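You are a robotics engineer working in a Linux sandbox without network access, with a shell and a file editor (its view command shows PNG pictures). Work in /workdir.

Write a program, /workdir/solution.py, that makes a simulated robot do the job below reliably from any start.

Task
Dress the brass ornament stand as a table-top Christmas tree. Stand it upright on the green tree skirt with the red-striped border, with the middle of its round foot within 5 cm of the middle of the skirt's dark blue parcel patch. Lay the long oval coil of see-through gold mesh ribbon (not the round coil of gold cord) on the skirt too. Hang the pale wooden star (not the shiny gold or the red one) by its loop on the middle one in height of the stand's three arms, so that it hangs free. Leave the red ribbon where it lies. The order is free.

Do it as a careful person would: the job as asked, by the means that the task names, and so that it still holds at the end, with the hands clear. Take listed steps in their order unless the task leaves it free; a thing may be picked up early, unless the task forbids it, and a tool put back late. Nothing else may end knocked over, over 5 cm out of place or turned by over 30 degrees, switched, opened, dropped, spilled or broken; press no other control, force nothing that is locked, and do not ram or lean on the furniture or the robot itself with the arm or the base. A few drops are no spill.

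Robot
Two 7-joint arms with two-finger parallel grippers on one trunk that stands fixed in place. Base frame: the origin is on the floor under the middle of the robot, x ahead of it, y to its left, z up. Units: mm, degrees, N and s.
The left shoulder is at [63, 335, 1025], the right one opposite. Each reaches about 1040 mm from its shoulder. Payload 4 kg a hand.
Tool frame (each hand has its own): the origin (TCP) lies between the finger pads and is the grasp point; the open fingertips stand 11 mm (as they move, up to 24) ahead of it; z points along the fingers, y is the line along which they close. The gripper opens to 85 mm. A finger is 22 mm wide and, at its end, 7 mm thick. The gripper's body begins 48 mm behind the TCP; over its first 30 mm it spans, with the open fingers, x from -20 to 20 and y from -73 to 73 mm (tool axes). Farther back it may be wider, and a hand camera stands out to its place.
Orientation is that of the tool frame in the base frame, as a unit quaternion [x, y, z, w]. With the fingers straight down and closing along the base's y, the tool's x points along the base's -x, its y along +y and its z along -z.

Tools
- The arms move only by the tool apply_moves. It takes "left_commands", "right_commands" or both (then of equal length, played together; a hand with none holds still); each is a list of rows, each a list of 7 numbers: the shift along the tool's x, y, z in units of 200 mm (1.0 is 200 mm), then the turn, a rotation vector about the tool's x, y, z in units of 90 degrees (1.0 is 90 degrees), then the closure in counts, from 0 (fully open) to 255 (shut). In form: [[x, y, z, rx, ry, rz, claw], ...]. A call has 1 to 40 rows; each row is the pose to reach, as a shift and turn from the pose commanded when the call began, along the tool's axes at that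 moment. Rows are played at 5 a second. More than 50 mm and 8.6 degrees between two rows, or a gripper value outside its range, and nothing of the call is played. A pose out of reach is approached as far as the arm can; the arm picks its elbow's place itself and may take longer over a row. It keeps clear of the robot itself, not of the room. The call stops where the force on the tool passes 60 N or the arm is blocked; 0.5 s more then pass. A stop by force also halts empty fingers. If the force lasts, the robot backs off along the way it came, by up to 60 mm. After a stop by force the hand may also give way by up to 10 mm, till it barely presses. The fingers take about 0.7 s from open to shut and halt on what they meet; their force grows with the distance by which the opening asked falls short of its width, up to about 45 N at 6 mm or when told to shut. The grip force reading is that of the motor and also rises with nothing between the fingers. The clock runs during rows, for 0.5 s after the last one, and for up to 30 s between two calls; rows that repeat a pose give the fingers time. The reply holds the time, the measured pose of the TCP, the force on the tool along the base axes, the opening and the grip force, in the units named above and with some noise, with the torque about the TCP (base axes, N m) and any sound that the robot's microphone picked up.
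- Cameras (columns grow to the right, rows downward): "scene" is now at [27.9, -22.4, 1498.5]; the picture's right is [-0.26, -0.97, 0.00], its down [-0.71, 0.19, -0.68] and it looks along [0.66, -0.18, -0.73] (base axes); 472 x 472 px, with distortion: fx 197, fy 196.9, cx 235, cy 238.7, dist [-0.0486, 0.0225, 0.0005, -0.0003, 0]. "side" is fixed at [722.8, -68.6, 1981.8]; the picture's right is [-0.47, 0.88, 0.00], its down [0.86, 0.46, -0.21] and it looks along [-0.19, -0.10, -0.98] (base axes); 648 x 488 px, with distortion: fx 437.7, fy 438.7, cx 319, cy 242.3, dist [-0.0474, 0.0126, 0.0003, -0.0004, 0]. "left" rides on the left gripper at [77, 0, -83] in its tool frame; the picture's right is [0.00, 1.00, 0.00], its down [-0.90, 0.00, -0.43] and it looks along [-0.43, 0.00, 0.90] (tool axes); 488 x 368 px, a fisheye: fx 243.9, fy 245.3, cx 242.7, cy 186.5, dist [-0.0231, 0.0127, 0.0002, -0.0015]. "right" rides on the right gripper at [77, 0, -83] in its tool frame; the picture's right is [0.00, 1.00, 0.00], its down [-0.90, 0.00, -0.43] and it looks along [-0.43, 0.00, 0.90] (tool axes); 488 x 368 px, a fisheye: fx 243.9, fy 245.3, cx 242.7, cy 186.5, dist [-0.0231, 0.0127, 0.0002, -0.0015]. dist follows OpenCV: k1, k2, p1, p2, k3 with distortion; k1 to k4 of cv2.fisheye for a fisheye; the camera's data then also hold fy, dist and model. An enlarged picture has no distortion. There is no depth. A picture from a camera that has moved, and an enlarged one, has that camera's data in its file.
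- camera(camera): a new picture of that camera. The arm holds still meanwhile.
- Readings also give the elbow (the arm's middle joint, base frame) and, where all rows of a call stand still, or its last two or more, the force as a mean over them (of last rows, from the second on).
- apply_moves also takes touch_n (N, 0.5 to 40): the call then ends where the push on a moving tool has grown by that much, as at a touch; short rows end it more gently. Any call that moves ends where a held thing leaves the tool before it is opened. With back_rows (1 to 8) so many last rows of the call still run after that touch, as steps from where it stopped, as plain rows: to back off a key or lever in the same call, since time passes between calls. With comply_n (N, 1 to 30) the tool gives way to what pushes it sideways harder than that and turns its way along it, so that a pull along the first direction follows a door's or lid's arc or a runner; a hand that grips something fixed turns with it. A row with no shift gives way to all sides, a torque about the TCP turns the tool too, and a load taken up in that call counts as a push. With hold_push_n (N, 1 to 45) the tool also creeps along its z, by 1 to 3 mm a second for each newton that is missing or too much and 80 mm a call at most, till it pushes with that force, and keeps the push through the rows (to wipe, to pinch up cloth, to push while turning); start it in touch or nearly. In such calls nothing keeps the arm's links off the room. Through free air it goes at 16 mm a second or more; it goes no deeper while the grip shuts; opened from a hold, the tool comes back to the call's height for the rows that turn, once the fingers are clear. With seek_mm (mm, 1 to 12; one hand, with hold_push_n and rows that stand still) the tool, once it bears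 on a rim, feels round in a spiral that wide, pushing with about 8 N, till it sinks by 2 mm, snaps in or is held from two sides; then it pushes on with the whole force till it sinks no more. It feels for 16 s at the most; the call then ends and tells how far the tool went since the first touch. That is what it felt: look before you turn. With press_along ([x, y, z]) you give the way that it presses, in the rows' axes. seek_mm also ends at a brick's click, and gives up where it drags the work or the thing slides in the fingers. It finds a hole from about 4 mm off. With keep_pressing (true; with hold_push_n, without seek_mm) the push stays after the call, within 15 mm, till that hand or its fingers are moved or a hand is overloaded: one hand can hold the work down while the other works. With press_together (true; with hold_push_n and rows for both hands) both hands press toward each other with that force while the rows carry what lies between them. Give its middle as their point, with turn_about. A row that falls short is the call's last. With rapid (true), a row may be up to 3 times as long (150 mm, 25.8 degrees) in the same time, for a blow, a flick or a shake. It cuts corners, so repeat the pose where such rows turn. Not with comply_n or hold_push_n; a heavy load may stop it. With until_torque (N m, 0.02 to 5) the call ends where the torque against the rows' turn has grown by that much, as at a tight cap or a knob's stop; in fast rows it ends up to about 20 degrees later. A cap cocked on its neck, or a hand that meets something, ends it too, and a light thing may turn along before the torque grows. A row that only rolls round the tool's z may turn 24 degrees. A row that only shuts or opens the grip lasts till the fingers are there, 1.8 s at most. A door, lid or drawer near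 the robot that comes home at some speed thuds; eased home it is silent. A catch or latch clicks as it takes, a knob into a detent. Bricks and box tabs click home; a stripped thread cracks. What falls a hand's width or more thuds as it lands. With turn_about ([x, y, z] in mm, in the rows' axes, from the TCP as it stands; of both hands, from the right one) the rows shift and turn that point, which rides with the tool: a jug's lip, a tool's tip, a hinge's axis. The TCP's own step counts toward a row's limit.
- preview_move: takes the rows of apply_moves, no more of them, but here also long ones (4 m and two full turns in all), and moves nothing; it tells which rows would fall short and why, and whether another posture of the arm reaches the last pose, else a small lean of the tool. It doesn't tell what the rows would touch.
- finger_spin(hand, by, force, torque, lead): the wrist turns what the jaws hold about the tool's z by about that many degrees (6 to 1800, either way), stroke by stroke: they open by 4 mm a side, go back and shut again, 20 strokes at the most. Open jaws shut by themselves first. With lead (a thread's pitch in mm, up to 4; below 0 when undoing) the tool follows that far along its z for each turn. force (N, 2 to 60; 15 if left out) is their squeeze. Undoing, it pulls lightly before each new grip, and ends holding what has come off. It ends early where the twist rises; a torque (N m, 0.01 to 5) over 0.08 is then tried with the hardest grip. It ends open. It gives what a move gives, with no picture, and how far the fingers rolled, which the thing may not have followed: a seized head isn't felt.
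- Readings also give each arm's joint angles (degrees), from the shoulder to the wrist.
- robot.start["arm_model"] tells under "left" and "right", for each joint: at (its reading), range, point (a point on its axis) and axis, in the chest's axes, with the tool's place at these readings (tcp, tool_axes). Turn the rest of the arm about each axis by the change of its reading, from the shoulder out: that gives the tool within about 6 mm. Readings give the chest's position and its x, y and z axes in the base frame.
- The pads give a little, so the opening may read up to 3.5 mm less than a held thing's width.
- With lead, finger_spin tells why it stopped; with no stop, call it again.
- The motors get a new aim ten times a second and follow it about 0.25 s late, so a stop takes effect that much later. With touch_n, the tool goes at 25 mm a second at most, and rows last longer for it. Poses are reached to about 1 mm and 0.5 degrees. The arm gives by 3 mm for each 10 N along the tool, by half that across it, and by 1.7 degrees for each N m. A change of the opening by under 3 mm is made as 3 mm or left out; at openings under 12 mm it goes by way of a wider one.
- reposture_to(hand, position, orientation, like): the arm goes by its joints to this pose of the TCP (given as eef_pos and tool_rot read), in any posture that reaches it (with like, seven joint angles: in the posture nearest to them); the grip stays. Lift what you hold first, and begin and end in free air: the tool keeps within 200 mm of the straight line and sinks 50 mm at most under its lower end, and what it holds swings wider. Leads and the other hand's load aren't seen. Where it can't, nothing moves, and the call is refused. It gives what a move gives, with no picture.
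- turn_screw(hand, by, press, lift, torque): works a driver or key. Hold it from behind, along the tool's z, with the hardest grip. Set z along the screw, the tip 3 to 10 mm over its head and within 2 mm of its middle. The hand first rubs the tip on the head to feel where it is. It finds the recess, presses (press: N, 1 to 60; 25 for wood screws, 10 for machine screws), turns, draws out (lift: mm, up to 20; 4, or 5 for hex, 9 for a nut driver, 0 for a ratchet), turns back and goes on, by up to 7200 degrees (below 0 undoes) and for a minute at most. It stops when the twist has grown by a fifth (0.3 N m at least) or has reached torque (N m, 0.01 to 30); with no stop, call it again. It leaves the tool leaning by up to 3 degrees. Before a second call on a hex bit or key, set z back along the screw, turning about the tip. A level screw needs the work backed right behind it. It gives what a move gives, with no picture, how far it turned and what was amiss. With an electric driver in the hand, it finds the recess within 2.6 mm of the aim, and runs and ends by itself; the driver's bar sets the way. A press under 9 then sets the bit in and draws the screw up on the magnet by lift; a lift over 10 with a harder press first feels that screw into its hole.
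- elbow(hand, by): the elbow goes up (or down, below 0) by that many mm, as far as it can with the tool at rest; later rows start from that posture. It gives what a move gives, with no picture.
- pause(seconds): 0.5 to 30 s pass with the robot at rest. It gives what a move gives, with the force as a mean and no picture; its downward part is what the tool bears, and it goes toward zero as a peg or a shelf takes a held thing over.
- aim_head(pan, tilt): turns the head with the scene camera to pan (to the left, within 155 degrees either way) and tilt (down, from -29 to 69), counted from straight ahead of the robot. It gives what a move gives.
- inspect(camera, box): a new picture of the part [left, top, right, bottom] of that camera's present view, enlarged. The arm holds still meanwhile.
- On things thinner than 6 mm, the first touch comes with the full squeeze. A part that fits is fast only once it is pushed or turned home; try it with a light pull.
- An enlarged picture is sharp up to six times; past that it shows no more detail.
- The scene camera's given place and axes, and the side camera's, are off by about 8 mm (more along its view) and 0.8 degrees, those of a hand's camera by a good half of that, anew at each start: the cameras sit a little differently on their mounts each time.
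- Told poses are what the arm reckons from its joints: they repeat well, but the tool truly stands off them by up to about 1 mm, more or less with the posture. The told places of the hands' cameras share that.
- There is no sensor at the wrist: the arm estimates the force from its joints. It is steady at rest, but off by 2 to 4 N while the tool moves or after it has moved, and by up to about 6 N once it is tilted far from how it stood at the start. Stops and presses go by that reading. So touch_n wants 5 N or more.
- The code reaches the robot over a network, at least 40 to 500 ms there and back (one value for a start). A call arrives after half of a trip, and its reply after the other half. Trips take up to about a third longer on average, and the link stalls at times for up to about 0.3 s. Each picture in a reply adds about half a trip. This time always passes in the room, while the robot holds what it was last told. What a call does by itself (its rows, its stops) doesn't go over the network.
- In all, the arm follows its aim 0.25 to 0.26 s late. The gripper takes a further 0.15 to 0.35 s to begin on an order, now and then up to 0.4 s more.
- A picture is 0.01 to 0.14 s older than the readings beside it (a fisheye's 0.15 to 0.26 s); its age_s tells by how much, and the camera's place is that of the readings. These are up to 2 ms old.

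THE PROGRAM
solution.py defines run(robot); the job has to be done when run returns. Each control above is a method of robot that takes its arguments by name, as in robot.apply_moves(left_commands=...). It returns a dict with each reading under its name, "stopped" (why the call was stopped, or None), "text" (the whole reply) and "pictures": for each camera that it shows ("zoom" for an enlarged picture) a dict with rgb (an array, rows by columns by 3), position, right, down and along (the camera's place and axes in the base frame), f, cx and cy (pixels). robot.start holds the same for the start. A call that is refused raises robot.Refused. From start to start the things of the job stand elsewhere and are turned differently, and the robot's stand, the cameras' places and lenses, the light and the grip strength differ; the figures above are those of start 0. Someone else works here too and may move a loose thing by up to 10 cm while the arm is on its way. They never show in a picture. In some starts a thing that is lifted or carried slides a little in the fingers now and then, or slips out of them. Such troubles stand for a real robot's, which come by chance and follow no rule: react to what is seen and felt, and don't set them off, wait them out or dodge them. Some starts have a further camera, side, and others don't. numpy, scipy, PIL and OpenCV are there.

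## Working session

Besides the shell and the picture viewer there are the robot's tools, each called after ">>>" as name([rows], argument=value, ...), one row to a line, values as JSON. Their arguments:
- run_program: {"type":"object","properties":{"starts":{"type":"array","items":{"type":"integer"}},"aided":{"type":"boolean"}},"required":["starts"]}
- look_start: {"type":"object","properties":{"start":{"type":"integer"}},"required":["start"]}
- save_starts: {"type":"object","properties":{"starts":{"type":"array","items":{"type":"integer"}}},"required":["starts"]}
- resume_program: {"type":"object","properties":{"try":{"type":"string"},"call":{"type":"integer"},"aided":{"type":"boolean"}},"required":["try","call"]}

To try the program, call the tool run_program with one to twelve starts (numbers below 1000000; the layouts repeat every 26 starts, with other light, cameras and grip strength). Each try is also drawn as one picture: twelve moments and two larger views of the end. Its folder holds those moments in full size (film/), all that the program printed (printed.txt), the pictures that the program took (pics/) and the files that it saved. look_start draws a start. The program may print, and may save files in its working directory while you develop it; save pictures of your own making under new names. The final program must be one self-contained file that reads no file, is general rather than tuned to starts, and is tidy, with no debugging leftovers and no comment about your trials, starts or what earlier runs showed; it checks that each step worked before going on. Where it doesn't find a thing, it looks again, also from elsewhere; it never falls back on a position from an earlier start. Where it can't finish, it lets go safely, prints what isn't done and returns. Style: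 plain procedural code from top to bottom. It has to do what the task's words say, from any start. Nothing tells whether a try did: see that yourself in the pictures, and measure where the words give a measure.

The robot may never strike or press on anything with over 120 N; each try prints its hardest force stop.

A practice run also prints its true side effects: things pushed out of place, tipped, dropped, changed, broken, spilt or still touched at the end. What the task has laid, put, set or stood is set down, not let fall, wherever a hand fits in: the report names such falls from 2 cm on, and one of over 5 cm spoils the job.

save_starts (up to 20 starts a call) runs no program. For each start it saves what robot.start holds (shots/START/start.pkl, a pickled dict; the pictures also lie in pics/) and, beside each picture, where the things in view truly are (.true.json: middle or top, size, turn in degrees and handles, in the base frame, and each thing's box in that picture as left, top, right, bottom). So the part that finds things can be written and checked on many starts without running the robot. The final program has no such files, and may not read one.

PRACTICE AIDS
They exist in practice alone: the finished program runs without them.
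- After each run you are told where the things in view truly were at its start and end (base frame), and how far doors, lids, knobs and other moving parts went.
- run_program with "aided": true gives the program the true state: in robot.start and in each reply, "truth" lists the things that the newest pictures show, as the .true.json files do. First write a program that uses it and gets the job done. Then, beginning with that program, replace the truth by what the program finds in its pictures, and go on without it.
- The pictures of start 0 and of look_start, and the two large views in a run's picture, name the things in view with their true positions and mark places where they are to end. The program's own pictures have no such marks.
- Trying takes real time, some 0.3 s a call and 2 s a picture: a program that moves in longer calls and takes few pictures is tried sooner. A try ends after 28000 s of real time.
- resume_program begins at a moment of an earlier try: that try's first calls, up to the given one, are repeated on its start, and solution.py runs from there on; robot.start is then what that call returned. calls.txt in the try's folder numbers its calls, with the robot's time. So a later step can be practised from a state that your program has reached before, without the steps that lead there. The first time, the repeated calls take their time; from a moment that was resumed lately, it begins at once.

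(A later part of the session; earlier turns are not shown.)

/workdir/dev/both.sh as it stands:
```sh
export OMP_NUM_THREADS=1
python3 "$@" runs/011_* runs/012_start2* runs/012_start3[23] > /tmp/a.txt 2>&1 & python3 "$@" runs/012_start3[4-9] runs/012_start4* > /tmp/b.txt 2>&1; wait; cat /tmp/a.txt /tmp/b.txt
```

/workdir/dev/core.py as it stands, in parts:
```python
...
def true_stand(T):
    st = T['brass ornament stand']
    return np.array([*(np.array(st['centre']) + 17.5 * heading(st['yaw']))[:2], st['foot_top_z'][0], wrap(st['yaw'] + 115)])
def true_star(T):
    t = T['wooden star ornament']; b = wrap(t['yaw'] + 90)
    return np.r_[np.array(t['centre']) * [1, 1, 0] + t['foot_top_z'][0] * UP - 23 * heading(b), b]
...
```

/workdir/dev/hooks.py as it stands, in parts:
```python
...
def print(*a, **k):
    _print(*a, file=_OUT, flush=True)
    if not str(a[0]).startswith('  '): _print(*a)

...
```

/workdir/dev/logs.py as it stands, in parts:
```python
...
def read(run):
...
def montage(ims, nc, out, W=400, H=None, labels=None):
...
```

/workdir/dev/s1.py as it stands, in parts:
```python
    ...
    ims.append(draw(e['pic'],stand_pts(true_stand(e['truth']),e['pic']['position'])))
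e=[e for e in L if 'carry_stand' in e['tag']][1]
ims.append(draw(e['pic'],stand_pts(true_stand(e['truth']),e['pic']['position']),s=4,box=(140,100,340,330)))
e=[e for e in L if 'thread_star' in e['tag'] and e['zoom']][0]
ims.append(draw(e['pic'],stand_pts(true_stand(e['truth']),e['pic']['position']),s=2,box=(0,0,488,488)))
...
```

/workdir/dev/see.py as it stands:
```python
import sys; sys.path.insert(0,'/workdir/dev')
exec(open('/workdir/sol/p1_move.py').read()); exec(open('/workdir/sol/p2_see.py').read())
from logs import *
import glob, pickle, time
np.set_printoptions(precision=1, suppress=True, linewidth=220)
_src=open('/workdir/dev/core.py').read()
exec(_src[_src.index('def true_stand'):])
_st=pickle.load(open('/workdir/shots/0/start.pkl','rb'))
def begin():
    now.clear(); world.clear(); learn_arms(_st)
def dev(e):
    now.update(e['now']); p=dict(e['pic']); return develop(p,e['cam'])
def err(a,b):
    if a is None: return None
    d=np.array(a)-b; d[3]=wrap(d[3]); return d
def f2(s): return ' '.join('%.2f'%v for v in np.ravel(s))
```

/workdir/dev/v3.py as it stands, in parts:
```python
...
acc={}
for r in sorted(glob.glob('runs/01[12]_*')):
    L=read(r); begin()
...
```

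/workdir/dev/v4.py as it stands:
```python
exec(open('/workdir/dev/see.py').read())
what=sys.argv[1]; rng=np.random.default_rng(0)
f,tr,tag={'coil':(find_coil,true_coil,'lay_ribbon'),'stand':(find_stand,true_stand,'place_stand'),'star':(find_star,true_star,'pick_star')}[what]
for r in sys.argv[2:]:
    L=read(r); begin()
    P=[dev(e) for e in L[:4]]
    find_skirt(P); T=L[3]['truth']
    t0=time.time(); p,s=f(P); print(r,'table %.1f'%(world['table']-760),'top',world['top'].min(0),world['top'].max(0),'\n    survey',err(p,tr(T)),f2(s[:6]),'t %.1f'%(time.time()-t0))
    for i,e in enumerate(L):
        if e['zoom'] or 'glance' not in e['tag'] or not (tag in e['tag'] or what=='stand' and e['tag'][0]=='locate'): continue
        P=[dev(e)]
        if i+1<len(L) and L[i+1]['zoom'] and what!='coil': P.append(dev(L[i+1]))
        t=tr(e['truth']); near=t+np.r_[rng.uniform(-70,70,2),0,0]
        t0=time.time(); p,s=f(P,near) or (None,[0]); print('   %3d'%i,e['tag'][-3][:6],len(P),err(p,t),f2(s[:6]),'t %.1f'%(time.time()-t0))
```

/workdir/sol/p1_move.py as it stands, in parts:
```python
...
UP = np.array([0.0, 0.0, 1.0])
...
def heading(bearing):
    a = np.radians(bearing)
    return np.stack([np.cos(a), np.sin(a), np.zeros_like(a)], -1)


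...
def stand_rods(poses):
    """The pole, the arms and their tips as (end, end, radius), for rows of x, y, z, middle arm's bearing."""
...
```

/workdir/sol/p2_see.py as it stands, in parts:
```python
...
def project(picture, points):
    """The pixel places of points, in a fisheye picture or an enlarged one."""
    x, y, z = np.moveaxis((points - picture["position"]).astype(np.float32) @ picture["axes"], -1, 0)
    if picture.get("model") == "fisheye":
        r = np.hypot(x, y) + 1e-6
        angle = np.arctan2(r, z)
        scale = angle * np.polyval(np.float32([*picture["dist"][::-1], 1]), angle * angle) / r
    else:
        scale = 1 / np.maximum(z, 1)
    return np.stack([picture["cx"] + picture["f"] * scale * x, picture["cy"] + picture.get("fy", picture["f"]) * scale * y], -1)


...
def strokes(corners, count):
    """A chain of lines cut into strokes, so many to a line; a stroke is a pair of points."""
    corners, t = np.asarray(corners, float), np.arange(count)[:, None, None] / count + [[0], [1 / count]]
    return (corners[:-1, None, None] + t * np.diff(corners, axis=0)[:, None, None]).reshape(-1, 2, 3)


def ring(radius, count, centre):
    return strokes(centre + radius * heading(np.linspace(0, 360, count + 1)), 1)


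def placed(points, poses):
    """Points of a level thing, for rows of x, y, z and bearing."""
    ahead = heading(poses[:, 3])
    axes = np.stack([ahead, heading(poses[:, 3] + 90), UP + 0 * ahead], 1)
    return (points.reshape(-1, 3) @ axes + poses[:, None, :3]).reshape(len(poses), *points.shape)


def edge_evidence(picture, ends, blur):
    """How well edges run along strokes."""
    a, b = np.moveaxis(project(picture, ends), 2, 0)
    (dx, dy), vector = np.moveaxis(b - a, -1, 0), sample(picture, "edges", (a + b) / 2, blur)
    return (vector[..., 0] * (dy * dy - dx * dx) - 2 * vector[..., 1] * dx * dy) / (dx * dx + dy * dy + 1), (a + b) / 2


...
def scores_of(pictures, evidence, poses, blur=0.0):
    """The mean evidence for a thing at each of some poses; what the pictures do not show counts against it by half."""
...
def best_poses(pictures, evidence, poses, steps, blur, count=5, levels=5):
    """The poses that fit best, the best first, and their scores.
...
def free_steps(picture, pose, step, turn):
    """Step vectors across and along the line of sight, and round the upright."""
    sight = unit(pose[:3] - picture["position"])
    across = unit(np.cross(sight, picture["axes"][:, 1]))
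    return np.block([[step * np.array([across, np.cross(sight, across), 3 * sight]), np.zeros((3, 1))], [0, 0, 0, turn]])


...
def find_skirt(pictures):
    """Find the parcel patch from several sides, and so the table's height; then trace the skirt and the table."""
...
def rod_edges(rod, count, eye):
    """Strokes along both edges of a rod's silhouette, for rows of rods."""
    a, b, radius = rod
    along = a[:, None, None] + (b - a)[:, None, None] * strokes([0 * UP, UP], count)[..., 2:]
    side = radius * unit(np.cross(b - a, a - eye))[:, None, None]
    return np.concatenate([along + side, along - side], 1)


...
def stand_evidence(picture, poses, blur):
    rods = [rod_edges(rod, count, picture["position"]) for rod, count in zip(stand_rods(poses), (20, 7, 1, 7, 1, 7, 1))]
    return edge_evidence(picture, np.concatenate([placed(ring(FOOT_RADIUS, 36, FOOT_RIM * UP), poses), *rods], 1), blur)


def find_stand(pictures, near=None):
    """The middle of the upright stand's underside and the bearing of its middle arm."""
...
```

```bash
cd /workdir; bash dev/both.sh dev/v4.py stand | grep -v "^runs"
```

```text
    survey [0.  0.5 2.4 1.5] 0.41 0.40 0.35 0.34 0.34 0.33 t 1.7
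    11 locate 2 [-1.7  1.8 -0.5  1.1] 0.74 0.53 0.53 0.50 0.50 0.49 t 0.3
    13 carry_ 1 [-1.3  0.6  5.9 57.8] 0.58 0.58 0.57 0.57 0.57 0.57 t 0.2
    14 carry_ 1 [  0.1   1.3   4.5 126.6] 0.51 0.51 0.51 0.51 0.50 0.49 t 0.2
    18 locate 2 [  -1.8    0.     3.7 -166. ] 0.55 0.54 0.54 0.53 0.53 0.52 t 0.3
    20 carry_ 1 [-0.9  1.   4.3 68.1] 0.50 0.50 0.49 0.49 0.48 0.47 t 0.2
    21 carry_ 1 [ -1.2   0.1   6.7 157.5] 0.49 0.47 0.47 0.47 0.47 0.47 t 0.2
    25 locate 2 [-1.  -0.8  1.5 -0.2] 0.65 0.55 0.54 0.53 0.53 0.52 t 0.4
    42 locate 2 [-0.8  0.8  0.7 -0.1] 0.58 0.47 0.45 0.45 0.44 0.44 t 0.4
    survey [ 2.6  1.1 -0.5 -0.5] 0.44 0.36 0.35 0.35 0.35 0.34 t 1.7
    11 locate 2 [ 8.6  0.1 -7.4  0.1] 0.61 0.52 0.49 0.49 0.48 0.48 t 0.3
    13 carry_ 1 [ 0.5 -7.6  3.1  1.4] 0.42 0.42 0.41 0.40 0.40 0.39 t 0.2
    14 carry_ 1 [ -0.4  -2.9   6.2 -21.1] 0.51 0.49 0.49 0.48 0.48 0.48 t 0.2
    18 locate 2 [ 7.1  4.1 -1.2 -0.4] 0.62 0.58 0.55 0.54 0.54 0.53 t 0.3
    35 locate 2 [ 7.9  0.1  0.4 -0.6] 0.59 0.59 0.56 0.55 0.55 0.52 t 0.3
    survey [ 0.3 -1.2 -0.8 -0.4] 0.52 0.52 0.41 0.40 0.40 0.40 t 1.6
    11 locate 2 [ 3.2 -1.8 -3.9  0.4] 0.59 0.47 0.46 0.46 0.45 0.45 t 0.3
    13 carry_ 1 [  1.4 -12.1   0.5  -4.2] 0.36 0.36 0.35 0.34 0.34 0.34 t 0.2
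    14 carry_ 1 [-0.9 -1.8  6.6 43.5] 0.55 0.55 0.55 0.55 0.55 0.55 t 0.2
    18 locate 2 [ 1.5  4.6 -1.4 -0.6] 0.52 0.47 0.47 0.46 0.46 0.46 t 0.4
    35 locate 2 [ 3.2  4.3 -0.6 -0.8] 0.53 0.46 0.45 0.44 0.42 0.42 t 0.4
    survey [ 0.1 -1.2  8.7 -2.8] 0.51 0.51 0.49 0.43 0.42 0.42 t 1.6
    11 locate 2 [ 3.9 -0.2  2.6 -3.2] 0.47 0.43 0.40 0.39 0.39 0.38 t 0.3
    13 carry_ 1 [ 0.4 -0.7  5.1 17.6] 0.57 0.57 0.57 0.57 0.57 0.57 t 0.2
    14 carry_ 1 [  3.1  -2.4   2.7 103.9] 0.49 0.49 0.48 0.48 0.48 0.48 t 0.2
    18 locate 2 [ 2.3 -0.3  0.4 -0.1] 0.65 0.54 0.51 0.50 0.50 0.50 t 0.3
    35 locate 2 [ 3.1  1.5  1.6 -2.1] 0.51 0.48 0.47 0.44 0.44 0.44 t 0.3
    survey [-1.2  2.7  2.1 -0.1] 0.34 0.33 0.27 0.26 0.26 0.26 t 1.6
    11 locate 2 [-3.1  4.5  5.2  0. ] 0.67 0.47 0.45 0.43 0.43 0.43 t 0.3
    13 carry_ 1 [ -0.6   1.1   5.2 -83.9] 0.55 0.55 0.55 0.55 0.54 0.54 t 0.2
    14 carry_ 1 [   0.2    0.9    4.9 -164.6] 0.46 0.46 0.45 0.45 0.44 0.43 t 0.2
    18 locate 2 [-1.2  2.2 -1.1  0.5] 0.73 0.71 0.59 0.56 0.55 0.55 t 0.3
    20 carry_ 1 [-1.1 -0.1  5.2 34.2] 0.56 0.55 0.55 0.54 0.54 0.54 t 0.2
    21 carry_ 1 [ -0.6  -0.3   5.7 163.6] 0.49 0.49 0.49 0.49 0.49 0.49 t 0.2
    25 locate 2 [-1.5  2.3  0.  -0.8] 0.73 0.63 0.61 0.61 0.61 0.59 t 0.3
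    47 locate 2 [-3.4 -1.1  7.7 -1.6] 0.49 0.49 0.47 0.45 0.45 0.44 t 0.3
    survey [-3.9 -0.5  3.8 -1. ] 0.45 0.45 0.43 0.37 0.37 0.36 t 1.5
    11 locate 2 [-2.5  0.2  3.3 -0.6] 0.54 0.46 0.45 0.45 0.45 0.44 t 0.3
    13 carry_ 1 [ 0.4 -2.3  6.  15. ] 0.53 0.53 0.53 0.52 0.50 0.49 t 0.2
    14 carry_ 1 [  0.6  -1.7   5.2 164.1] 0.46 0.46 0.45 0.45 0.44 0.43 t 0.2
    18 locate 2 [ 1.6 -0.2  0.4 -1.2] 0.61 0.54 0.53 0.53 0.52 0.51 t 0.3
    35 locate 2 [ 0.6  0.7  3.2 -3.9] 0.51 0.51 0.47 0.46 0.46 0.43 t 0.3
    survey [ 0.6 -1.3  2.6  0.2] 0.47 0.47 0.43 0.41 0.41 0.41 t 1.6
    11 locate 2 [ 1.2 -2.2 -1.  -1.8] 0.40 0.36 0.34 0.33 0.33 0.33 t 0.3
    13 carry_ 1 [ -0.3  -1.7   4.3 110.5] 0.49 0.49 0.48 0.48 0.48 0.48 t 0.2
    14 carry_ 1 [   1.1   -9.1   -0.5 -161.2] 0.29 0.28 0.23 0.23 0.23 0.23 t 0.2
    18 locate 2 [ 0.6 -2.3  8.1 -4. ] 0.55 0.54 0.51 0.50 0.50 0.49 t 0.3
    35 locate 2 [ 3.3  0.8 -1.2 -0.4] 0.44 0.44 0.41 0.40 0.38 0.35 t 0.3
    survey [ 0.2 -1.   0.5  0. ] 0.54 0.54 0.47 0.46 0.46 0.46 t 1.6
    11 locate 2 [ 4.1 -1.1  2.2  0.5] 0.53 0.50 0.49 0.47 0.45 0.45 t 0.3
    13 carry_ 1 [-0.1  0.1  6.2 20.8] 0.55 0.55 0.55 0.55 0.54 0.54 t 0.2
    14 carry_ 1 [  1.7  -1.5   3.8 -89.1] 0.46 0.45 0.45 0.45 0.45 0.45 t 0.2
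    18 locate 2 [ 3.1  4.2 -0.9 -0.4] 0.53 0.49 0.48 0.47 0.46 0.46 t 0.3
    35 locate 2 [ 3.7  2.8  0.6 -1.5] 0.54 0.42 0.41 0.41 0.40 0.40 t 0.3
    survey [ 2.2  0.5 -1.3  0.8] 0.49 0.48 0.41 0.40 0.39 0.38 t 1.8
    11 locate 2 [ 4.   0.3 -5.4  0.6] 0.62 0.50 0.50 0.50 0.49 0.49 t 0.4
    13 carry_ 1 [ 1.  -1.1  5.6 23.9] 0.65 0.63 0.63 0.63 0.63 0.63 t 0.2
    14 carry_ 1 [   1.7   -4.5    2.3 -108.2] 0.41 0.41 0.41 0.41 0.40 0.36 t 0.2
    18 locate 2 [ 1.7  3.9 -2.4  0.2] 0.60 0.56 0.56 0.56 0.54 0.54 t 0.3
    40 locate 2 [ 1.4  1.5 -1.9  0.1] 0.72 0.62 0.58 0.56 0.56 0.56 t 0.3
    survey [-2.1  3.5  8.7 -0.4] 0.41 0.39 0.38 0.37 0.36 0.36 t 1.6
    11 locate 2 [ 1.2 -0.5  3.7  0.6] 0.55 0.46 0.44 0.44 0.44 0.43 t 0.3
    13 carry_ 1 [ 0.4  0.7  9.  60.6] 0.54 0.54 0.54 0.53 0.53 0.53 t 0.2
    14 carry_ 1 [ 1.5  0.7  6.8 64.6] 0.47 0.46 0.46 0.45 0.44 0.44 t 0.2
    18 locate 2 [1.7 4.6 6.7 2.1] 0.54 0.52 0.52 0.51 0.51 0.50 t 0.3
    20 carry_ 1 [0.2 0.4 7.8 0. ] 0.57 0.56 0.55 0.55 0.54 0.54 t 0.2
    21 carry_ 1 [ -0.3   2.8   6.3 112. ] 0.44 0.44 0.44 0.43 0.43 0.43 t 0.2
    25 locate 2 [ 2.6  3.9 -1.2 -1.1] 0.58 0.50 0.49 0.48 0.47 0.47 t 0.3
    42 locate 2 [ 3.3  6.6  0.9 -1.5] 0.52 0.42 0.42 0.41 0.41 0.40 t 0.3
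    survey [-1.2 -0.5  3.9 -0.1] 0.52 0.52 0.47 0.43 0.43 0.43 t 1.7
    11 locate 2 [ 1.1 -2.1 -0.3  0. ] 0.59 0.59 0.48 0.47 0.46 0.45 t 0.4
    13 carry_ 1 [ -0.    0.3   5.9 -49.9] 0.54 0.53 0.52 0.52 0.52 0.50 t 0.2
    14 carry_ 1 [ 2.3  4.7  0.9 34.8] 0.38 0.37 0.36 0.35 0.31 0.29 t 0.2
    18 locate 2 [ 2.9  0.9  0.8 -0.9] 0.55 0.42 0.40 0.39 0.39 0.38 t 0.4
    40 locate 2 [ 4.3  3.1  0.9 -2. ] 0.50 0.43 0.41 0.39 0.38 0.38 t 0.3
    survey [-2.2 -1.4  1.9 -0.6] 0.38 0.38 0.27 0.27 0.27 0.27 t 1.7
    11 locate 2 [-2.5 -2.3  0.5 -1.1] 0.61 0.43 0.42 0.41 0.40 0.40 t 0.3
    13 carry_ 1 [  0.3  -0.5   5.4 135.1] 0.48 0.46 0.46 0.45 0.45 0.45 t 0.2
    14 carry_ 1 [ 2.   1.1  5.2 -0.2] 0.39 0.39 0.39 0.39 0.39 0.39 t 0.2
    18 locate 2 [ 4.6  2.4 -2.6 -0.5] 0.53 0.51 0.51 0.50 0.48 0.48 t 0.3
    20 carry_ 1 [  1.5  -1.1   6.9 -55.2] 0.48 0.48 0.47 0.46 0.45 0.43 t 0.2
    21 carry_ 1 [ 3.8  6.4  0.1 -6.5] 0.30 0.30 0.27 0.26 0.26 0.25 t 0.2
    25 locate 2 [ 0.5 -2.4  4.6 -2.4] 0.59 0.52 0.52 0.51 0.51 0.50 t 0.3
    42 locate 2 [ 3.6  1.3  0.2 -1.6] 0.50 0.41 0.41 0.41 0.41 0.41 t 0.3
    survey [ 7.6 -2.3 -7.2  0.6] 0.41 0.41 0.38 0.37 0.37 0.37 t 1.6
    11 locate 2 [ 3.8  1.2 -3.5  0.5] 0.56 0.47 0.47 0.47 0.47 0.46 t 0.3
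    13 carry_ 1 [ 3.9 -7.2 -0.8 17. ] 0.34 0.31 0.30 0.30 0.30 0.29 t 0.2
    14 carry_ 1 [  0.9  -1.8   4.6 -62.5] 0.39 0.39 0.33 0.33 0.30 0.29 t 0.2
    18 locate 2 [ 0.8  1.   4.6 -3.4] 0.60 0.59 0.57 0.53 0.52 0.51 t 0.3
    35 locate 2 [ 4.1  2.4 -2.2 -0.8] 0.64 0.54 0.52 0.52 0.51 0.50 t 0.3
    survey [ 1.3  1.7 -2.7  1.9] 0.39 0.34 0.34 0.34 0.34 0.33 t 1.6
    11 locate 2 [ 2.1 -0.3 -3.8  1.8] 0.62 0.49 0.47 0.46 0.45 0.45 t 0.4
    13 carry_ 1 [ -0.3   2.1   2.2 -60.9] 0.38 0.37 0.36 0.31 0.31 0.28 t 0.2
    14 carry_ 1 [  1.7   6.1  -0.6 -51.4] 0.27 0.27 0.27 0.26 0.25 0.25 t 0.2
    18 locate 2 [ 1.4  0.4  1.1 -0.6] 0.63 0.59 0.54 0.50 0.50 0.48 t 0.3
    20 carry_ 1 [ 7.1 19.8 -7.8 -1. ] 0.28 0.28 0.24 0.23 0.23 0.23 t 0.2
    21 carry_ 1 [ 4.8 14.5 -8.4 98.5] 0.31 0.27 0.27 0.26 0.25 0.25 t 0.2
    25 locate 2 [ 0.7  0.9  0.6 -0.1] 0.64 0.49 0.49 0.48 0.48 0.48 t 0.3
    42 locate 2 [ 2.1  4.6 -2.8  3.4] 0.45 0.45 0.38 0.36 0.35 0.35 t 0.3
    survey [-1.4  3.   2.5 -0.8] 0.49 0.49 0.48 0.45 0.44 0.44 t 1.6
    11 locate 2 [ 0.5  0.9 -1.4  0.6] 0.61 0.53 0.51 0.50 0.50 0.50 t 0.3
    13 carry_ 1 [ 0.3  1.   3.7 77.5] 0.56 0.54 0.54 0.54 0.54 0.54 t 0.2
    14 carry_ 1 [   0.5    0.3    5.  -110.9] 0.47 0.45 0.45 0.45 0.45 0.45 t 0.2
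    18 locate 2 [-3.7  2.  -0.   0.4] 0.73 0.60 0.58 0.58 0.57 0.57 t 0.3
    35 locate 2 [-3.3 -0.8  7.  -2.4] 0.50 0.46 0.44 0.43 0.41 0.41 t 0.3
    survey [ 4.  -1.  -1.8  0.4] 0.46 0.45 0.40 0.40 0.39 0.38 t 1.6
    11 locate 2 [ 0.2  0.8  2.7 -0.6] 0.60 0.59 0.52 0.52 0.50 0.50 t 0.3
    13 carry_ 1 [ 2.3 -0.5  5.7 69.1] 0.52 0.51 0.51 0.51 0.50 0.50 t 0.2
    14 carry_ 1 [  0.8   0.3   5.8 -83.9] 0.56 0.56 0.56 0.56 0.56 0.56 t 0.2
    18 locate 2 [0.6 1.8 0.7 0.8] 0.73 0.69 0.63 0.62 0.61 0.61 t 0.3
    35 locate 2 [-0.5  2.   0.2  0. ] 0.57 0.48 0.47 0.47 0.46 0.45 t 0.3
```

```bash
cd /workdir; bash dev/both.sh dev/v4.py star | grep -v "^runs"
```

```text
    survey [  -2.5   -0.4    0.  -142.8] 0.49 0.49 0.48 0.47 0.47 0.22 t 2.8
    27 locate 2 [ 0.1 -1.9  2.7  0.6] 0.89 0.78 0.78 0.76 0.74 0.23 t 0.2
    29 pick_s 2 [ 0.9 -0.6  2.1  0.6] 0.92 0.80 0.79 0.78 0.78 0.23 t 0.2
    31 pick_s 1 [ 1.  -0.8  1.2  0.5] 0.87 0.77 0.76 0.76 0.73 0.26 t 0.1
    survey [  6.1   2.8  -0.6 143.5] 0.31 0.29 0.28 0.28 0.26 0.21 t 3.0
    20 locate 2 [2.9 1.5 3.8 0.3] 0.82 0.74 0.73 0.71 0.70 0.23 t 0.3
    22 pick_s 2 [ 0.8 -1.1 -1.4  0. ] 0.85 0.73 0.72 0.72 0.72 0.30 t 0.2
    24 pick_s 1 [ 1.  -1.7  1.8  0. ] 0.79 0.71 0.70 0.69 0.68 0.29 t 0.1
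    survey [  2.1   2.   -1.8 144. ] 0.48 0.46 0.46 0.45 0.43 0.21 t 2.9
    20 locate 2 [ 0.4 -1.2  2.8 -0.3] 0.91 0.80 0.77 0.77 0.76 0.20 t 0.3
    22 pick_s 2 [ 0.6 -1.   3.1 -0.3] 0.78 0.66 0.66 0.66 0.64 0.23 t 0.3
    24 pick_s 1 [ 0.2 -1.3  0.8 -0.3] 0.87 0.74 0.74 0.72 0.69 0.38 t 0.1
    survey [   1.8   -3.7    7.2 -143.8] 0.47 0.46 0.46 0.46 0.45 0.22 t 3.2
    20 locate 2 [ 1.5 -0.5  3.6  0. ] 0.82 0.72 0.72 0.72 0.71 0.24 t 0.3
    22 pick_s 2 [-0.7  0.8 -3.3 -0.2] 0.78 0.69 0.68 0.67 0.66 0.29 t 0.2
    24 pick_s 1 [ 0.1 -0.5  1.1  0. ] 0.77 0.67 0.66 0.65 0.64 0.23 t 0.1
    survey [  -2.2    0.8    9.7 -144.8] 0.30 0.29 0.28 0.27 0.27 0.27 t 3.1
    27 locate 2 [0.5 1.3 4.6 0.2] 0.90 0.79 0.78 0.77 0.76 0.29 t 0.3
    29 pick_s 2 [0.4 0.7 2.4 0. ] 0.93 0.80 0.78 0.77 0.76 0.26 t 0.3
    31 pick_s 1 [0.2 0.3 0.8 0.2] 0.90 0.77 0.76 0.74 0.69 0.27 t 0.1
    32 locate 2 [-1.3  1.6  3.2  0.6] 0.78 0.68 0.68 0.66 0.66 0.18 t 0.3
    34 pick_s 2 [0.4 0.2 2.8 0.5] 0.89 0.77 0.76 0.75 0.75 0.24 t 0.3
    36 pick_s 1 [ 0.3 -0.2  1.1  0.5] 0.91 0.77 0.77 0.76 0.73 0.23 t 0.1
    survey [   0.8    3.3   -1.8 -144.9] 0.30 0.30 0.29 0.29 0.29 0.24 t 3.4
    20 locate 2 [0.3 0.2 4.1 0. ] 0.73 0.72 0.70 0.69 0.68 0.23 t 0.3
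    22 pick_s 2 [ 0.5 -2.   1.6 -0.2] 0.73 0.60 0.60 0.60 0.59 0.22 t 0.3
    24 pick_s 1 [-1.3 -1.8  1.  -0.2] 0.77 0.65 0.65 0.65 0.63 0.24 t 0.1
    survey [ 2.3 -1.7  0.2 71.5] 0.46 0.45 0.45 0.44 0.44 0.25 t 3.2
    20 locate 2 [ 0.6 -1.5  2.7  0. ] 0.66 0.62 0.61 0.60 0.59 0.23 t 0.3
    22 pick_s 2 [-0.3 -0.9  2.6  0. ] 0.71 0.62 0.60 0.60 0.59 0.21 t 0.3
    24 pick_s 1 [ 0.1  0.1 -1.7 -0.3] 0.66 0.59 0.57 0.57 0.54 0.22 t 0.2
    survey [  1.6  -1.6  -2.5 -72.9] 0.48 0.46 0.46 0.46 0.44 0.26 t 3.3
    20 locate 2 [ 1.2 -0.9  2.7 -0.2] 0.83 0.74 0.73 0.72 0.72 0.28 t 0.3
    22 pick_s 2 [-0.4 -0.5  2.5  0. ] 0.87 0.76 0.75 0.74 0.72 0.23 t 0.3
    24 pick_s 1 [ 0.2 -0.5  1.2 -0.2] 0.80 0.71 0.68 0.68 0.64 0.27 t 0.1
    survey [   2.9    2.5   -1.9 -143.4] 0.43 0.42 0.41 0.41 0.40 0.23 t 2.9
    20 locate 2 [ 0.1 -0.  -2.8  0.2] 0.78 0.68 0.67 0.66 0.66 0.24 t 0.2
    22 pick_s 2 [ 0.5 -0.5  2.2  0.2] 0.89 0.77 0.76 0.76 0.74 0.28 t 0.2
    24 pick_s 1 [ 0.5 -0.8  1.5  0. ] 0.82 0.73 0.73 0.72 0.70 0.29 t 0.1
    25 locate 2 [ 1.   0.8 -3.3 -0.3] 0.85 0.75 0.73 0.72 0.72 0.24 t 0.3
    27 pick_s 2 [ 1.1  0.   2.5 -0.3] 0.87 0.78 0.74 0.74 0.74 0.25 t 0.3
    29 pick_s 1 [ 1.3  0.3  0.6 -0.2] 0.78 0.73 0.70 0.69 0.66 0.27 t 0.1
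    survey [   3.1    2.3    5.1 -144. ] 0.31 0.30 0.30 0.27 0.26 0.23 t 3.0
    27 locate 2 [ 2.   1.7  4.7 -0.2] 0.84 0.75 0.75 0.73 0.72 0.27 t 0.3
    29 pick_s 2 [-0.6 -1.1  2.8 -0.6] 0.89 0.78 0.77 0.76 0.75 0.23 t 0.3
    31 pick_s 1 [-0.3  0.8 -1.  -0.5] 0.89 0.77 0.75 0.74 0.73 0.23 t 0.1
    survey [   0.2   -1.8   -2.8 -143.1] 0.41 0.40 0.39 0.38 0.38 0.22 t 3.3
    20 locate 2 [1.4 0.4 2.9 0.6] 0.79 0.74 0.74 0.73 0.71 0.27 t 0.3
    22 pick_s 2 [-0.1 -1.1  2.5  0.3] 0.88 0.77 0.76 0.76 0.73 0.24 t 0.3
    24 pick_s 1 [ 0.3  0.8 -2.1  0.3] 0.84 0.72 0.72 0.70 0.67 0.24 t 0.1
    25 locate 2 [ 0.2 -0.5  4.4  0.2] 0.85 0.75 0.75 0.74 0.73 0.22 t 0.3
    27 pick_s 2 [ 0.7 -1.   2.2  0.4] 0.88 0.76 0.76 0.76 0.75 0.21 t 0.3
    29 pick_s 1 [ 0.6  0.7 -2.1  0.2] 0.80 0.72 0.72 0.70 0.69 0.28 t 0.1
    survey [   2.9   -0.7    0.8 -144. ] 0.46 0.45 0.44 0.43 0.40 0.23 t 2.9
    27 locate 2 [ 1.6 -1.7  5.6 -0.8] 0.79 0.71 0.68 0.68 0.67 0.27 t 0.3
    29 pick_s 2 [-1.1 -0.6  2.6 -0.5] 0.81 0.71 0.69 0.67 0.67 0.20 t 0.3
    31 pick_s 1 [-0.3 -0.8  1.9 -0.8] 0.77 0.67 0.66 0.64 0.64 0.25 t 0.1
    survey [   2.7    3.8   -4.7 -144. ] 0.47 0.46 0.46 0.44 0.44 0.26 t 3.4
    20 locate 2 [ 0.2  0.  -3.1  0. ] 0.76 0.68 0.68 0.67 0.66 0.21 t 0.3
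    22 pick_s 2 [ 0.5  1.1 -2.3 -0.2] 0.84 0.72 0.70 0.69 0.68 0.21 t 0.3
    24 pick_s 1 [ 0.4  0.8 -1.8 -0.3] 0.79 0.68 0.66 0.66 0.65 0.26 t 0.1
    survey [  -1.4    0.7  -11.7 -141. ] 0.33 0.30 0.30 0.29 0.29 0.22 t 3.2
    27 locate 2 [0.9 0.3 3.4 0.8] 0.86 0.77 0.76 0.75 0.74 0.29 t 0.3
    29 pick_s 2 [ 0.8 -0.8  1.8  0.6] 0.86 0.78 0.76 0.75 0.75 0.25 t 0.3
    31 pick_s 1 [ 0.6 -0.9  0.3  0.8] 0.87 0.77 0.76 0.74 0.72 0.25 t 0.1
    survey [-2.1  3.2  3.4  0.9] 0.48 0.46 0.45 0.45 0.44 0.20 t 2.8
    20 locate 2 [-0.9  1.   2.6 -0.2] 0.83 0.75 0.73 0.72 0.71 0.26 t 0.2
    22 pick_s 2 [-0.4  1.3  0.9  0. ] 0.92 0.78 0.78 0.78 0.78 0.21 t 0.3
    24 pick_s 1 [-0.2  0.5 -0.3 -0.2] 0.86 0.77 0.75 0.75 0.73 0.21 t 0.1
    survey [3.1 2.1 0.5 0.6] 0.41 0.40 0.38 0.38 0.37 0.21 t 3.1
    20 locate 2 [1.4 0.7 2.9 0.2] 0.87 0.77 0.76 0.76 0.75 0.27 t 0.3
    22 pick_s 2 [2.4 0.3 1.6 0.6] 0.91 0.80 0.79 0.78 0.77 0.21 t 0.3
    24 pick_s 1 [ 1.4 -0.3  1.2  0.5] 0.89 0.77 0.77 0.75 0.74 0.24 t 0.1
```

```bash
cd /workdir; cat > dev/v6.py <<'EOF'
exec(open('/workdir/dev/see.py').read())
ims=[]
for r,i in (('runs/011_start0',18),('runs/012_start42',20),('runs/012_start32',11)):
    L=read(r); begin(); P=[dev(e) for e in L[:4]]; find_skirt(P)
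    e=L[i]; P=[dev(e)]
    if L[i+1]['zoom']: P.append(dev(L[i+1]))
    t=true_stand(e['truth']); p,s=find_stand(P,t); q=P[-1]
    _,uv=stand_evidence(q,p[None],0)
    lo=np.maximum(uv[0].min(0)-30,0).astype(int); hi=np.minimum(uv[0].max(0)+30,q['rgb'].shape[1::-1]).astype(int)
    im=cv2.resize(q['rgb'][lo[1]:hi[1],lo[0]:hi[0]],None,fx=3,fy=3,interpolation=cv2.INTER_CUBIC)
    for a in (uv[0]-lo+.5)*3-.5: cv2.circle(im,tuple(np.round(a).astype(int)),2,(0,255,0),-1)
    ims+=[im]
    ims+=[np.linalg.norm(q['edges'],axis=2)[lo[1]:hi[1],lo[0]:hi[0]]*110]
montage(ims[::2]+ims[1::2],3,'a',520,700)
EOF
python3 dev/v6.py
```

```text
(no output)
```

View /workdir/view/a.png

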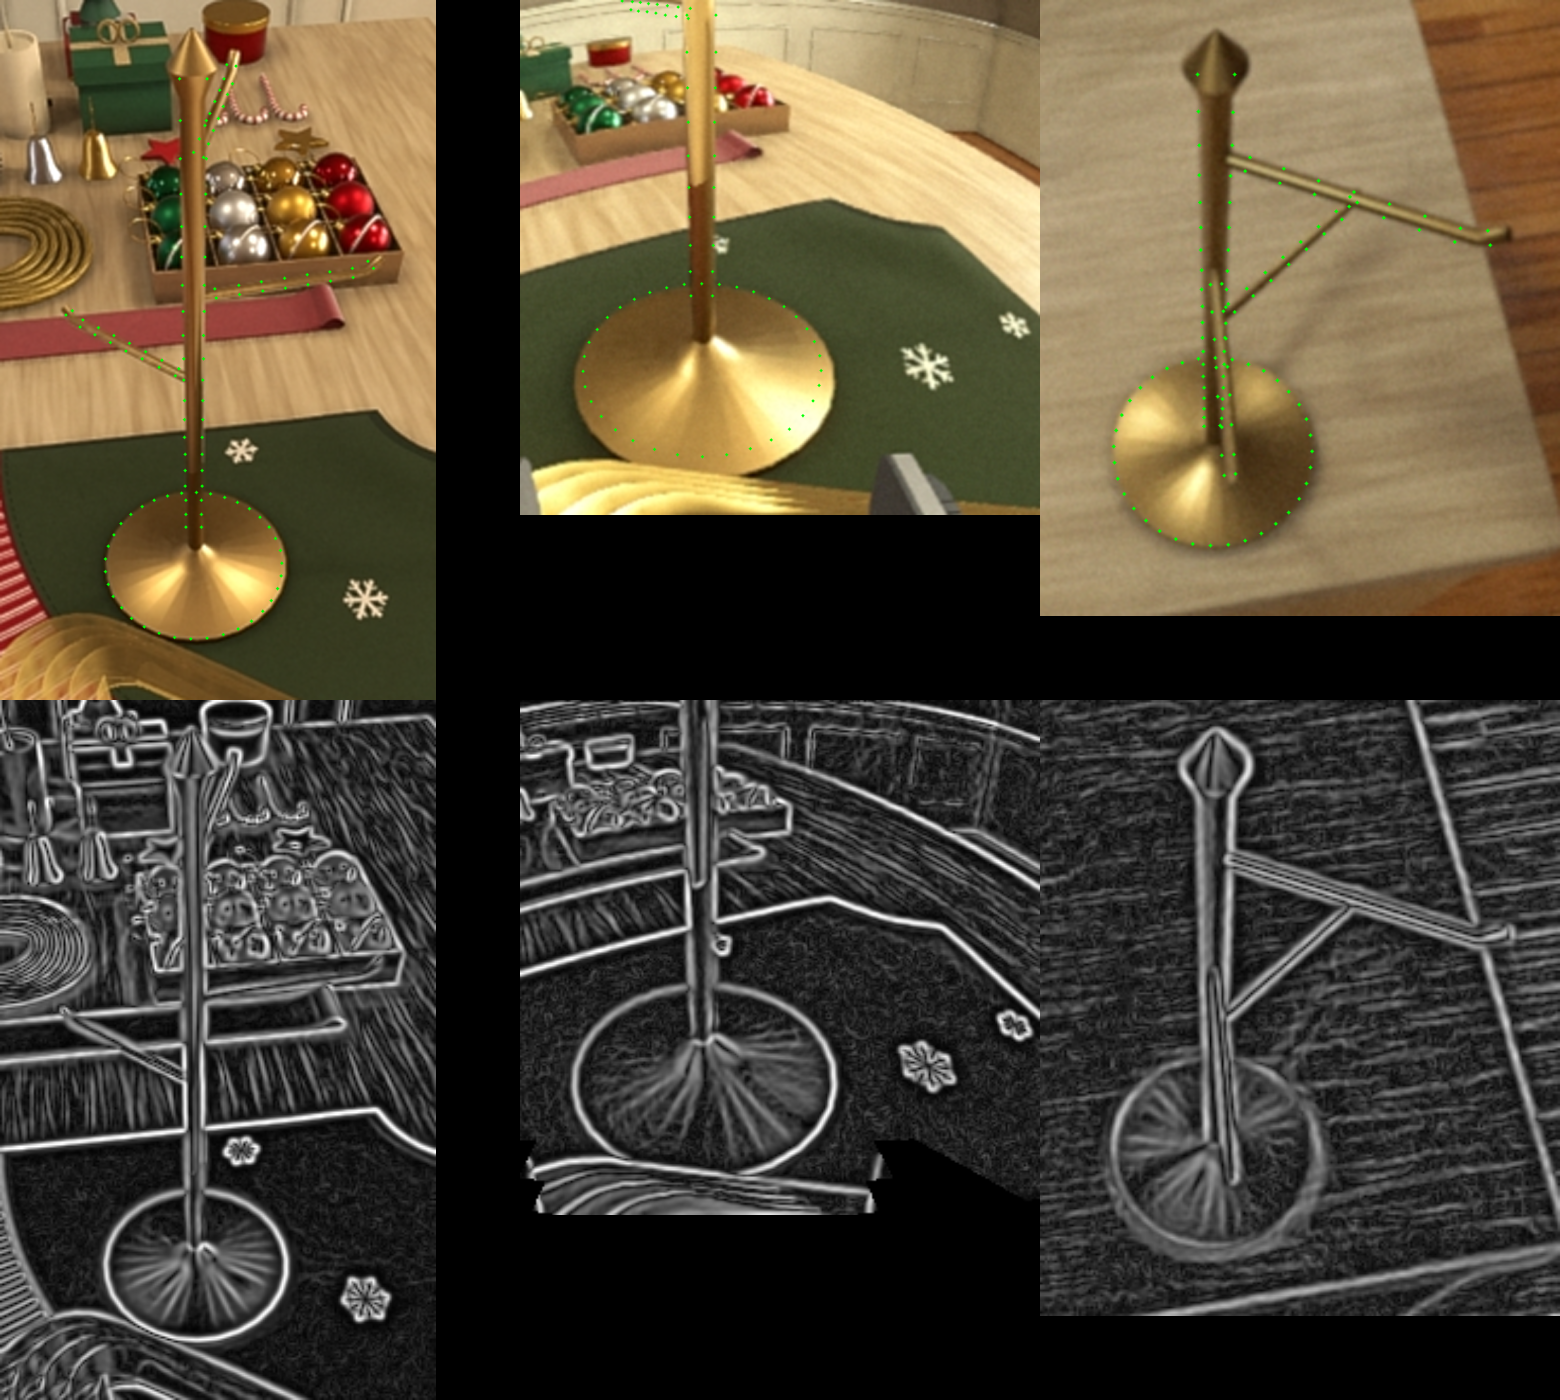

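```bash
cd /workdir; cat > dev/v7.py <<'EOF'
exec(open('/workdir/dev/see.py').read())
data=[]; sdata=[]
for r in sorted(glob.glob('runs/01[12]_*'))[::2]:
    L=read(r); begin(); P=[dev(e) for e in L[:4]]
    for i,e in enumerate(L):
        if 'glance' in e['tag'] and ('place_stand' in e['tag'] or e['tag'][0]=='locate') and (e['zoom'] or 'carry_stand' in e['tag']) or 'thread_star' in e['tag'] and e['zoom']:
            data.append([[dev(e)],true_stand(e['truth']),true_stand(e['truth']),e['tag'][-3]])
        if 'pick_star' in e['tag'] and (e['zoom'] or not L[i+1]['zoom']): sdata.append([[dev(e)],true_star(e['truth']),true_star(e['truth'])])
M=dict(rim=6.,rad=75.,low=0.,pole=6.,arm=2.5,h0=199.,h1=259.,h2=329.,b0=130.,b2=65.,length=100.,tipr=107.,tipz=7.5)
def ev(picture,poses,blur):
    global POLE_RADIUS,ARM_RADIUS,STAND_ARMS,ARM_LENGTH,ARM_TIP
    POLE_RADIUS,ARM_RADIUS,ARM_LENGTH,ARM_TIP=M['pole'],M['arm'],M['length'],(M['tipr'],M['tipz'])
    STAND_ARMS=((M['b0'],M['h0']),(0.,M['h1']),(M['b2'],M['h2']))
    rods = [rod_edges(rod, count, picture["position"]) for rod, count in zip(stand_rods(poses), (20, 7, 2, 7, 2, 7, 2))]
    return edge_evidence(picture, np.concatenate([placed(ring(M['rad'], 36, M['rim'] * UP), poses), *rods], 1), blur)
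for it in range(4):
    for d in data: d[1]=best_poses(d[0],ev,d[1][None],free_steps(d[0][0],d[1],2,2),1.0,levels=4)[0][0]
    E=np.array([err(d[1],d[2]) for d in data]); tags=np.array([d[3] for d in data])
    for t in set(tags): print('  ',t,E[tags==t].mean(0),E[tags==t].std(0))
    for k in M:
        if k=='low': continue
        v0=M[k]; res=[]
        for dv in np.arange(-1.5,1.6,0.25):
            M[k]=v0+dv; res.append((np.mean([scores_of(d[0],ev,d[1][None])[0] for d in data]),M[k]))
        M[k]=max(res)[1]
    print(max(res)[0],{k:float(v) for k,v in M.items()})
S=dict(point=42.,notch=18.,at=61.,r=18.3,dr=0.,lz=4.)
def sev(picture,poses,blur):
    corners = np.resize([S['point'], S['notch']], 11)[:, None] * heading(np.arange(11) * 36.0) + 8 * UP
    return edge_evidence(picture,placed(np.concatenate([strokes(corners, 4)]+[ring(S['r']+k*S['dr'], 20, [S['at'], 0, S['lz']]) for k in (-1,1)]),poses),blur)
for it in range(4):
    for d in sdata: d[1]=best_poses(d[0],sev,d[2][None],free_steps(d[0][0],d[1],1.5,2)[[0,1,3]]*[1,1,0,1],1.0,levels=5)[0][0]
    E=np.array([err(d[1],d[2]) for d in sdata]); print('  ',E.mean(0),E.std(0))
    for k in S:
        v0=S[k]; res=[]
        for dv in np.arange(-1.,1.01,0.1):
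            S[k]=v0+dv; res.append((np.mean([scores_of(d[0],sev,d[1][None])[0] for d in sdata]),S[k]))
        S[k]=max(res)[1]
    print(max(res)[0],{k:round(float(v),1) for k,v in S.items()})
EOF
time python3 dev/v7.py
```

```text
   carry_stand [-0.3  0.1  1.8 -0.1] [0.7 1.2 1.5 1.5]
   locate [ 0.2 -0.2 -0.2 -0. ] [2.4 1.8 2.2 0.6]
   hang_star [ 0.3 -0.3  0.3 -0.2] [1.  0.8 0.6 0.8]
0.5441353405570634 {'rim': 6.25, 'rad': 75.25, 'low': 0.0, 'pole': 5.75, 'arm': 2.5, 'h0': 199.0, 'h1': 258.5, 'h2': 329.0, 'b0': 130.0, 'b2': 65.0, 'length': 100.0, 'tipr': 107.25, 'tipz': 7.25}
   carry_stand [-0.2  0.2  1.3 -0.3] [0.7 1.2 1.5 1.8]
   locate [ 0.2 -0.2 -0.2 -0.1] [2.6 1.7 2.2 0.6]
   hang_star [ 0.2 -0.4  0.4 -0.1] [0.9 0.8 0.6 0.7]
0.5501075862227441 {'rim': 6.25, 'rad': 75.25, 'low': 0.0, 'pole': 5.75, 'arm': 2.5, 'h0': 199.0, 'h1': 258.25, 'h2': 329.0, 'b0': 130.0, 'b2': 65.0, 'length': 100.0, 'tipr': 107.25, 'tipz': 7.25}
   carry_stand [-0.2  0.2  1.3 -0.3] [0.7 1.2 1.5 1.8]
   locate [ 0.2 -0.2 -0.2 -0. ] [2.6 1.7 2.2 0.6]
   hang_star [ 0.2 -0.4  0.3 -0.1] [0.9 0.8 0.6 0.7]
0.5507422536620589 {'rim': 6.25, 'rad': 75.25, 'low': 0.0, 'pole': 5.75, 'arm': 2.5, 'h0': 199.0, 'h1': 258.25, 'h2': 329.0, 'b0': 130.0, 'b2': 65.0, 'length': 100.0, 'tipr': 107.25, 'tipz': 7.25}
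   carry_stand [-0.2  0.2  1.3 -0.3] [0.7 1.2 1.5 1.8]
   locate [ 0.2 -0.2 -0.2 -0. ] [2.6 1.7 2.2 0.6]
   hang_star [ 0.2 -0.4  0.3 -0.1] [0.9 0.8 0.6 0.7]
0.5507422536620589 {'rim': 6.25, 'rad': 75.25, 'low': 0.0, 'pole': 5.75, 'arm': 2.5, 'h0': 199.0, 'h1': 258.25, 'h2': 329.0, 'b0': 130.0, 'b2': 65.0, 'length': 100.0, 'tipr': 107.25, 'tipz': 7.25}
   [0.3 0.1 0.  0.2] [0.7 1.  0.  0.4]
0.8049052755037943 {'point': 42.2, 'notch': 18.5, 'at': 60.2, 'r': 18.2, 'dr': -0.0, 'lz': 4.6}
   [0.2 0.1 0.  0.1] [0.7 0.8 0.  0.3]
0.917013740900791 {'point': 41.8, 'notch': 18.6, 'at': 60.1, 'r': 18.1, 'dr': -0.0, 'lz': 4.7}
   [0.2 0.  0.  0.1] [0.7 0.9 0.  0.3]
0.9272113532731028 {'point': 41.7, 'notch': 18.6, 'at': 60.1, 'r': 18.1, 'dr': -0.0, 'lz': 4.5}
   [0.2 0.  0.  0.1] [0.7 0.8 0.  0.3]
0.928370865908536 {'point': 41.7, 'notch': 18.6, 'at': 60.1, 'r': 18.1, 'dr': -0.0, 'lz': 4.5}
real	0m41.420s
user	0m40.617s
sys	0m1.239s
```

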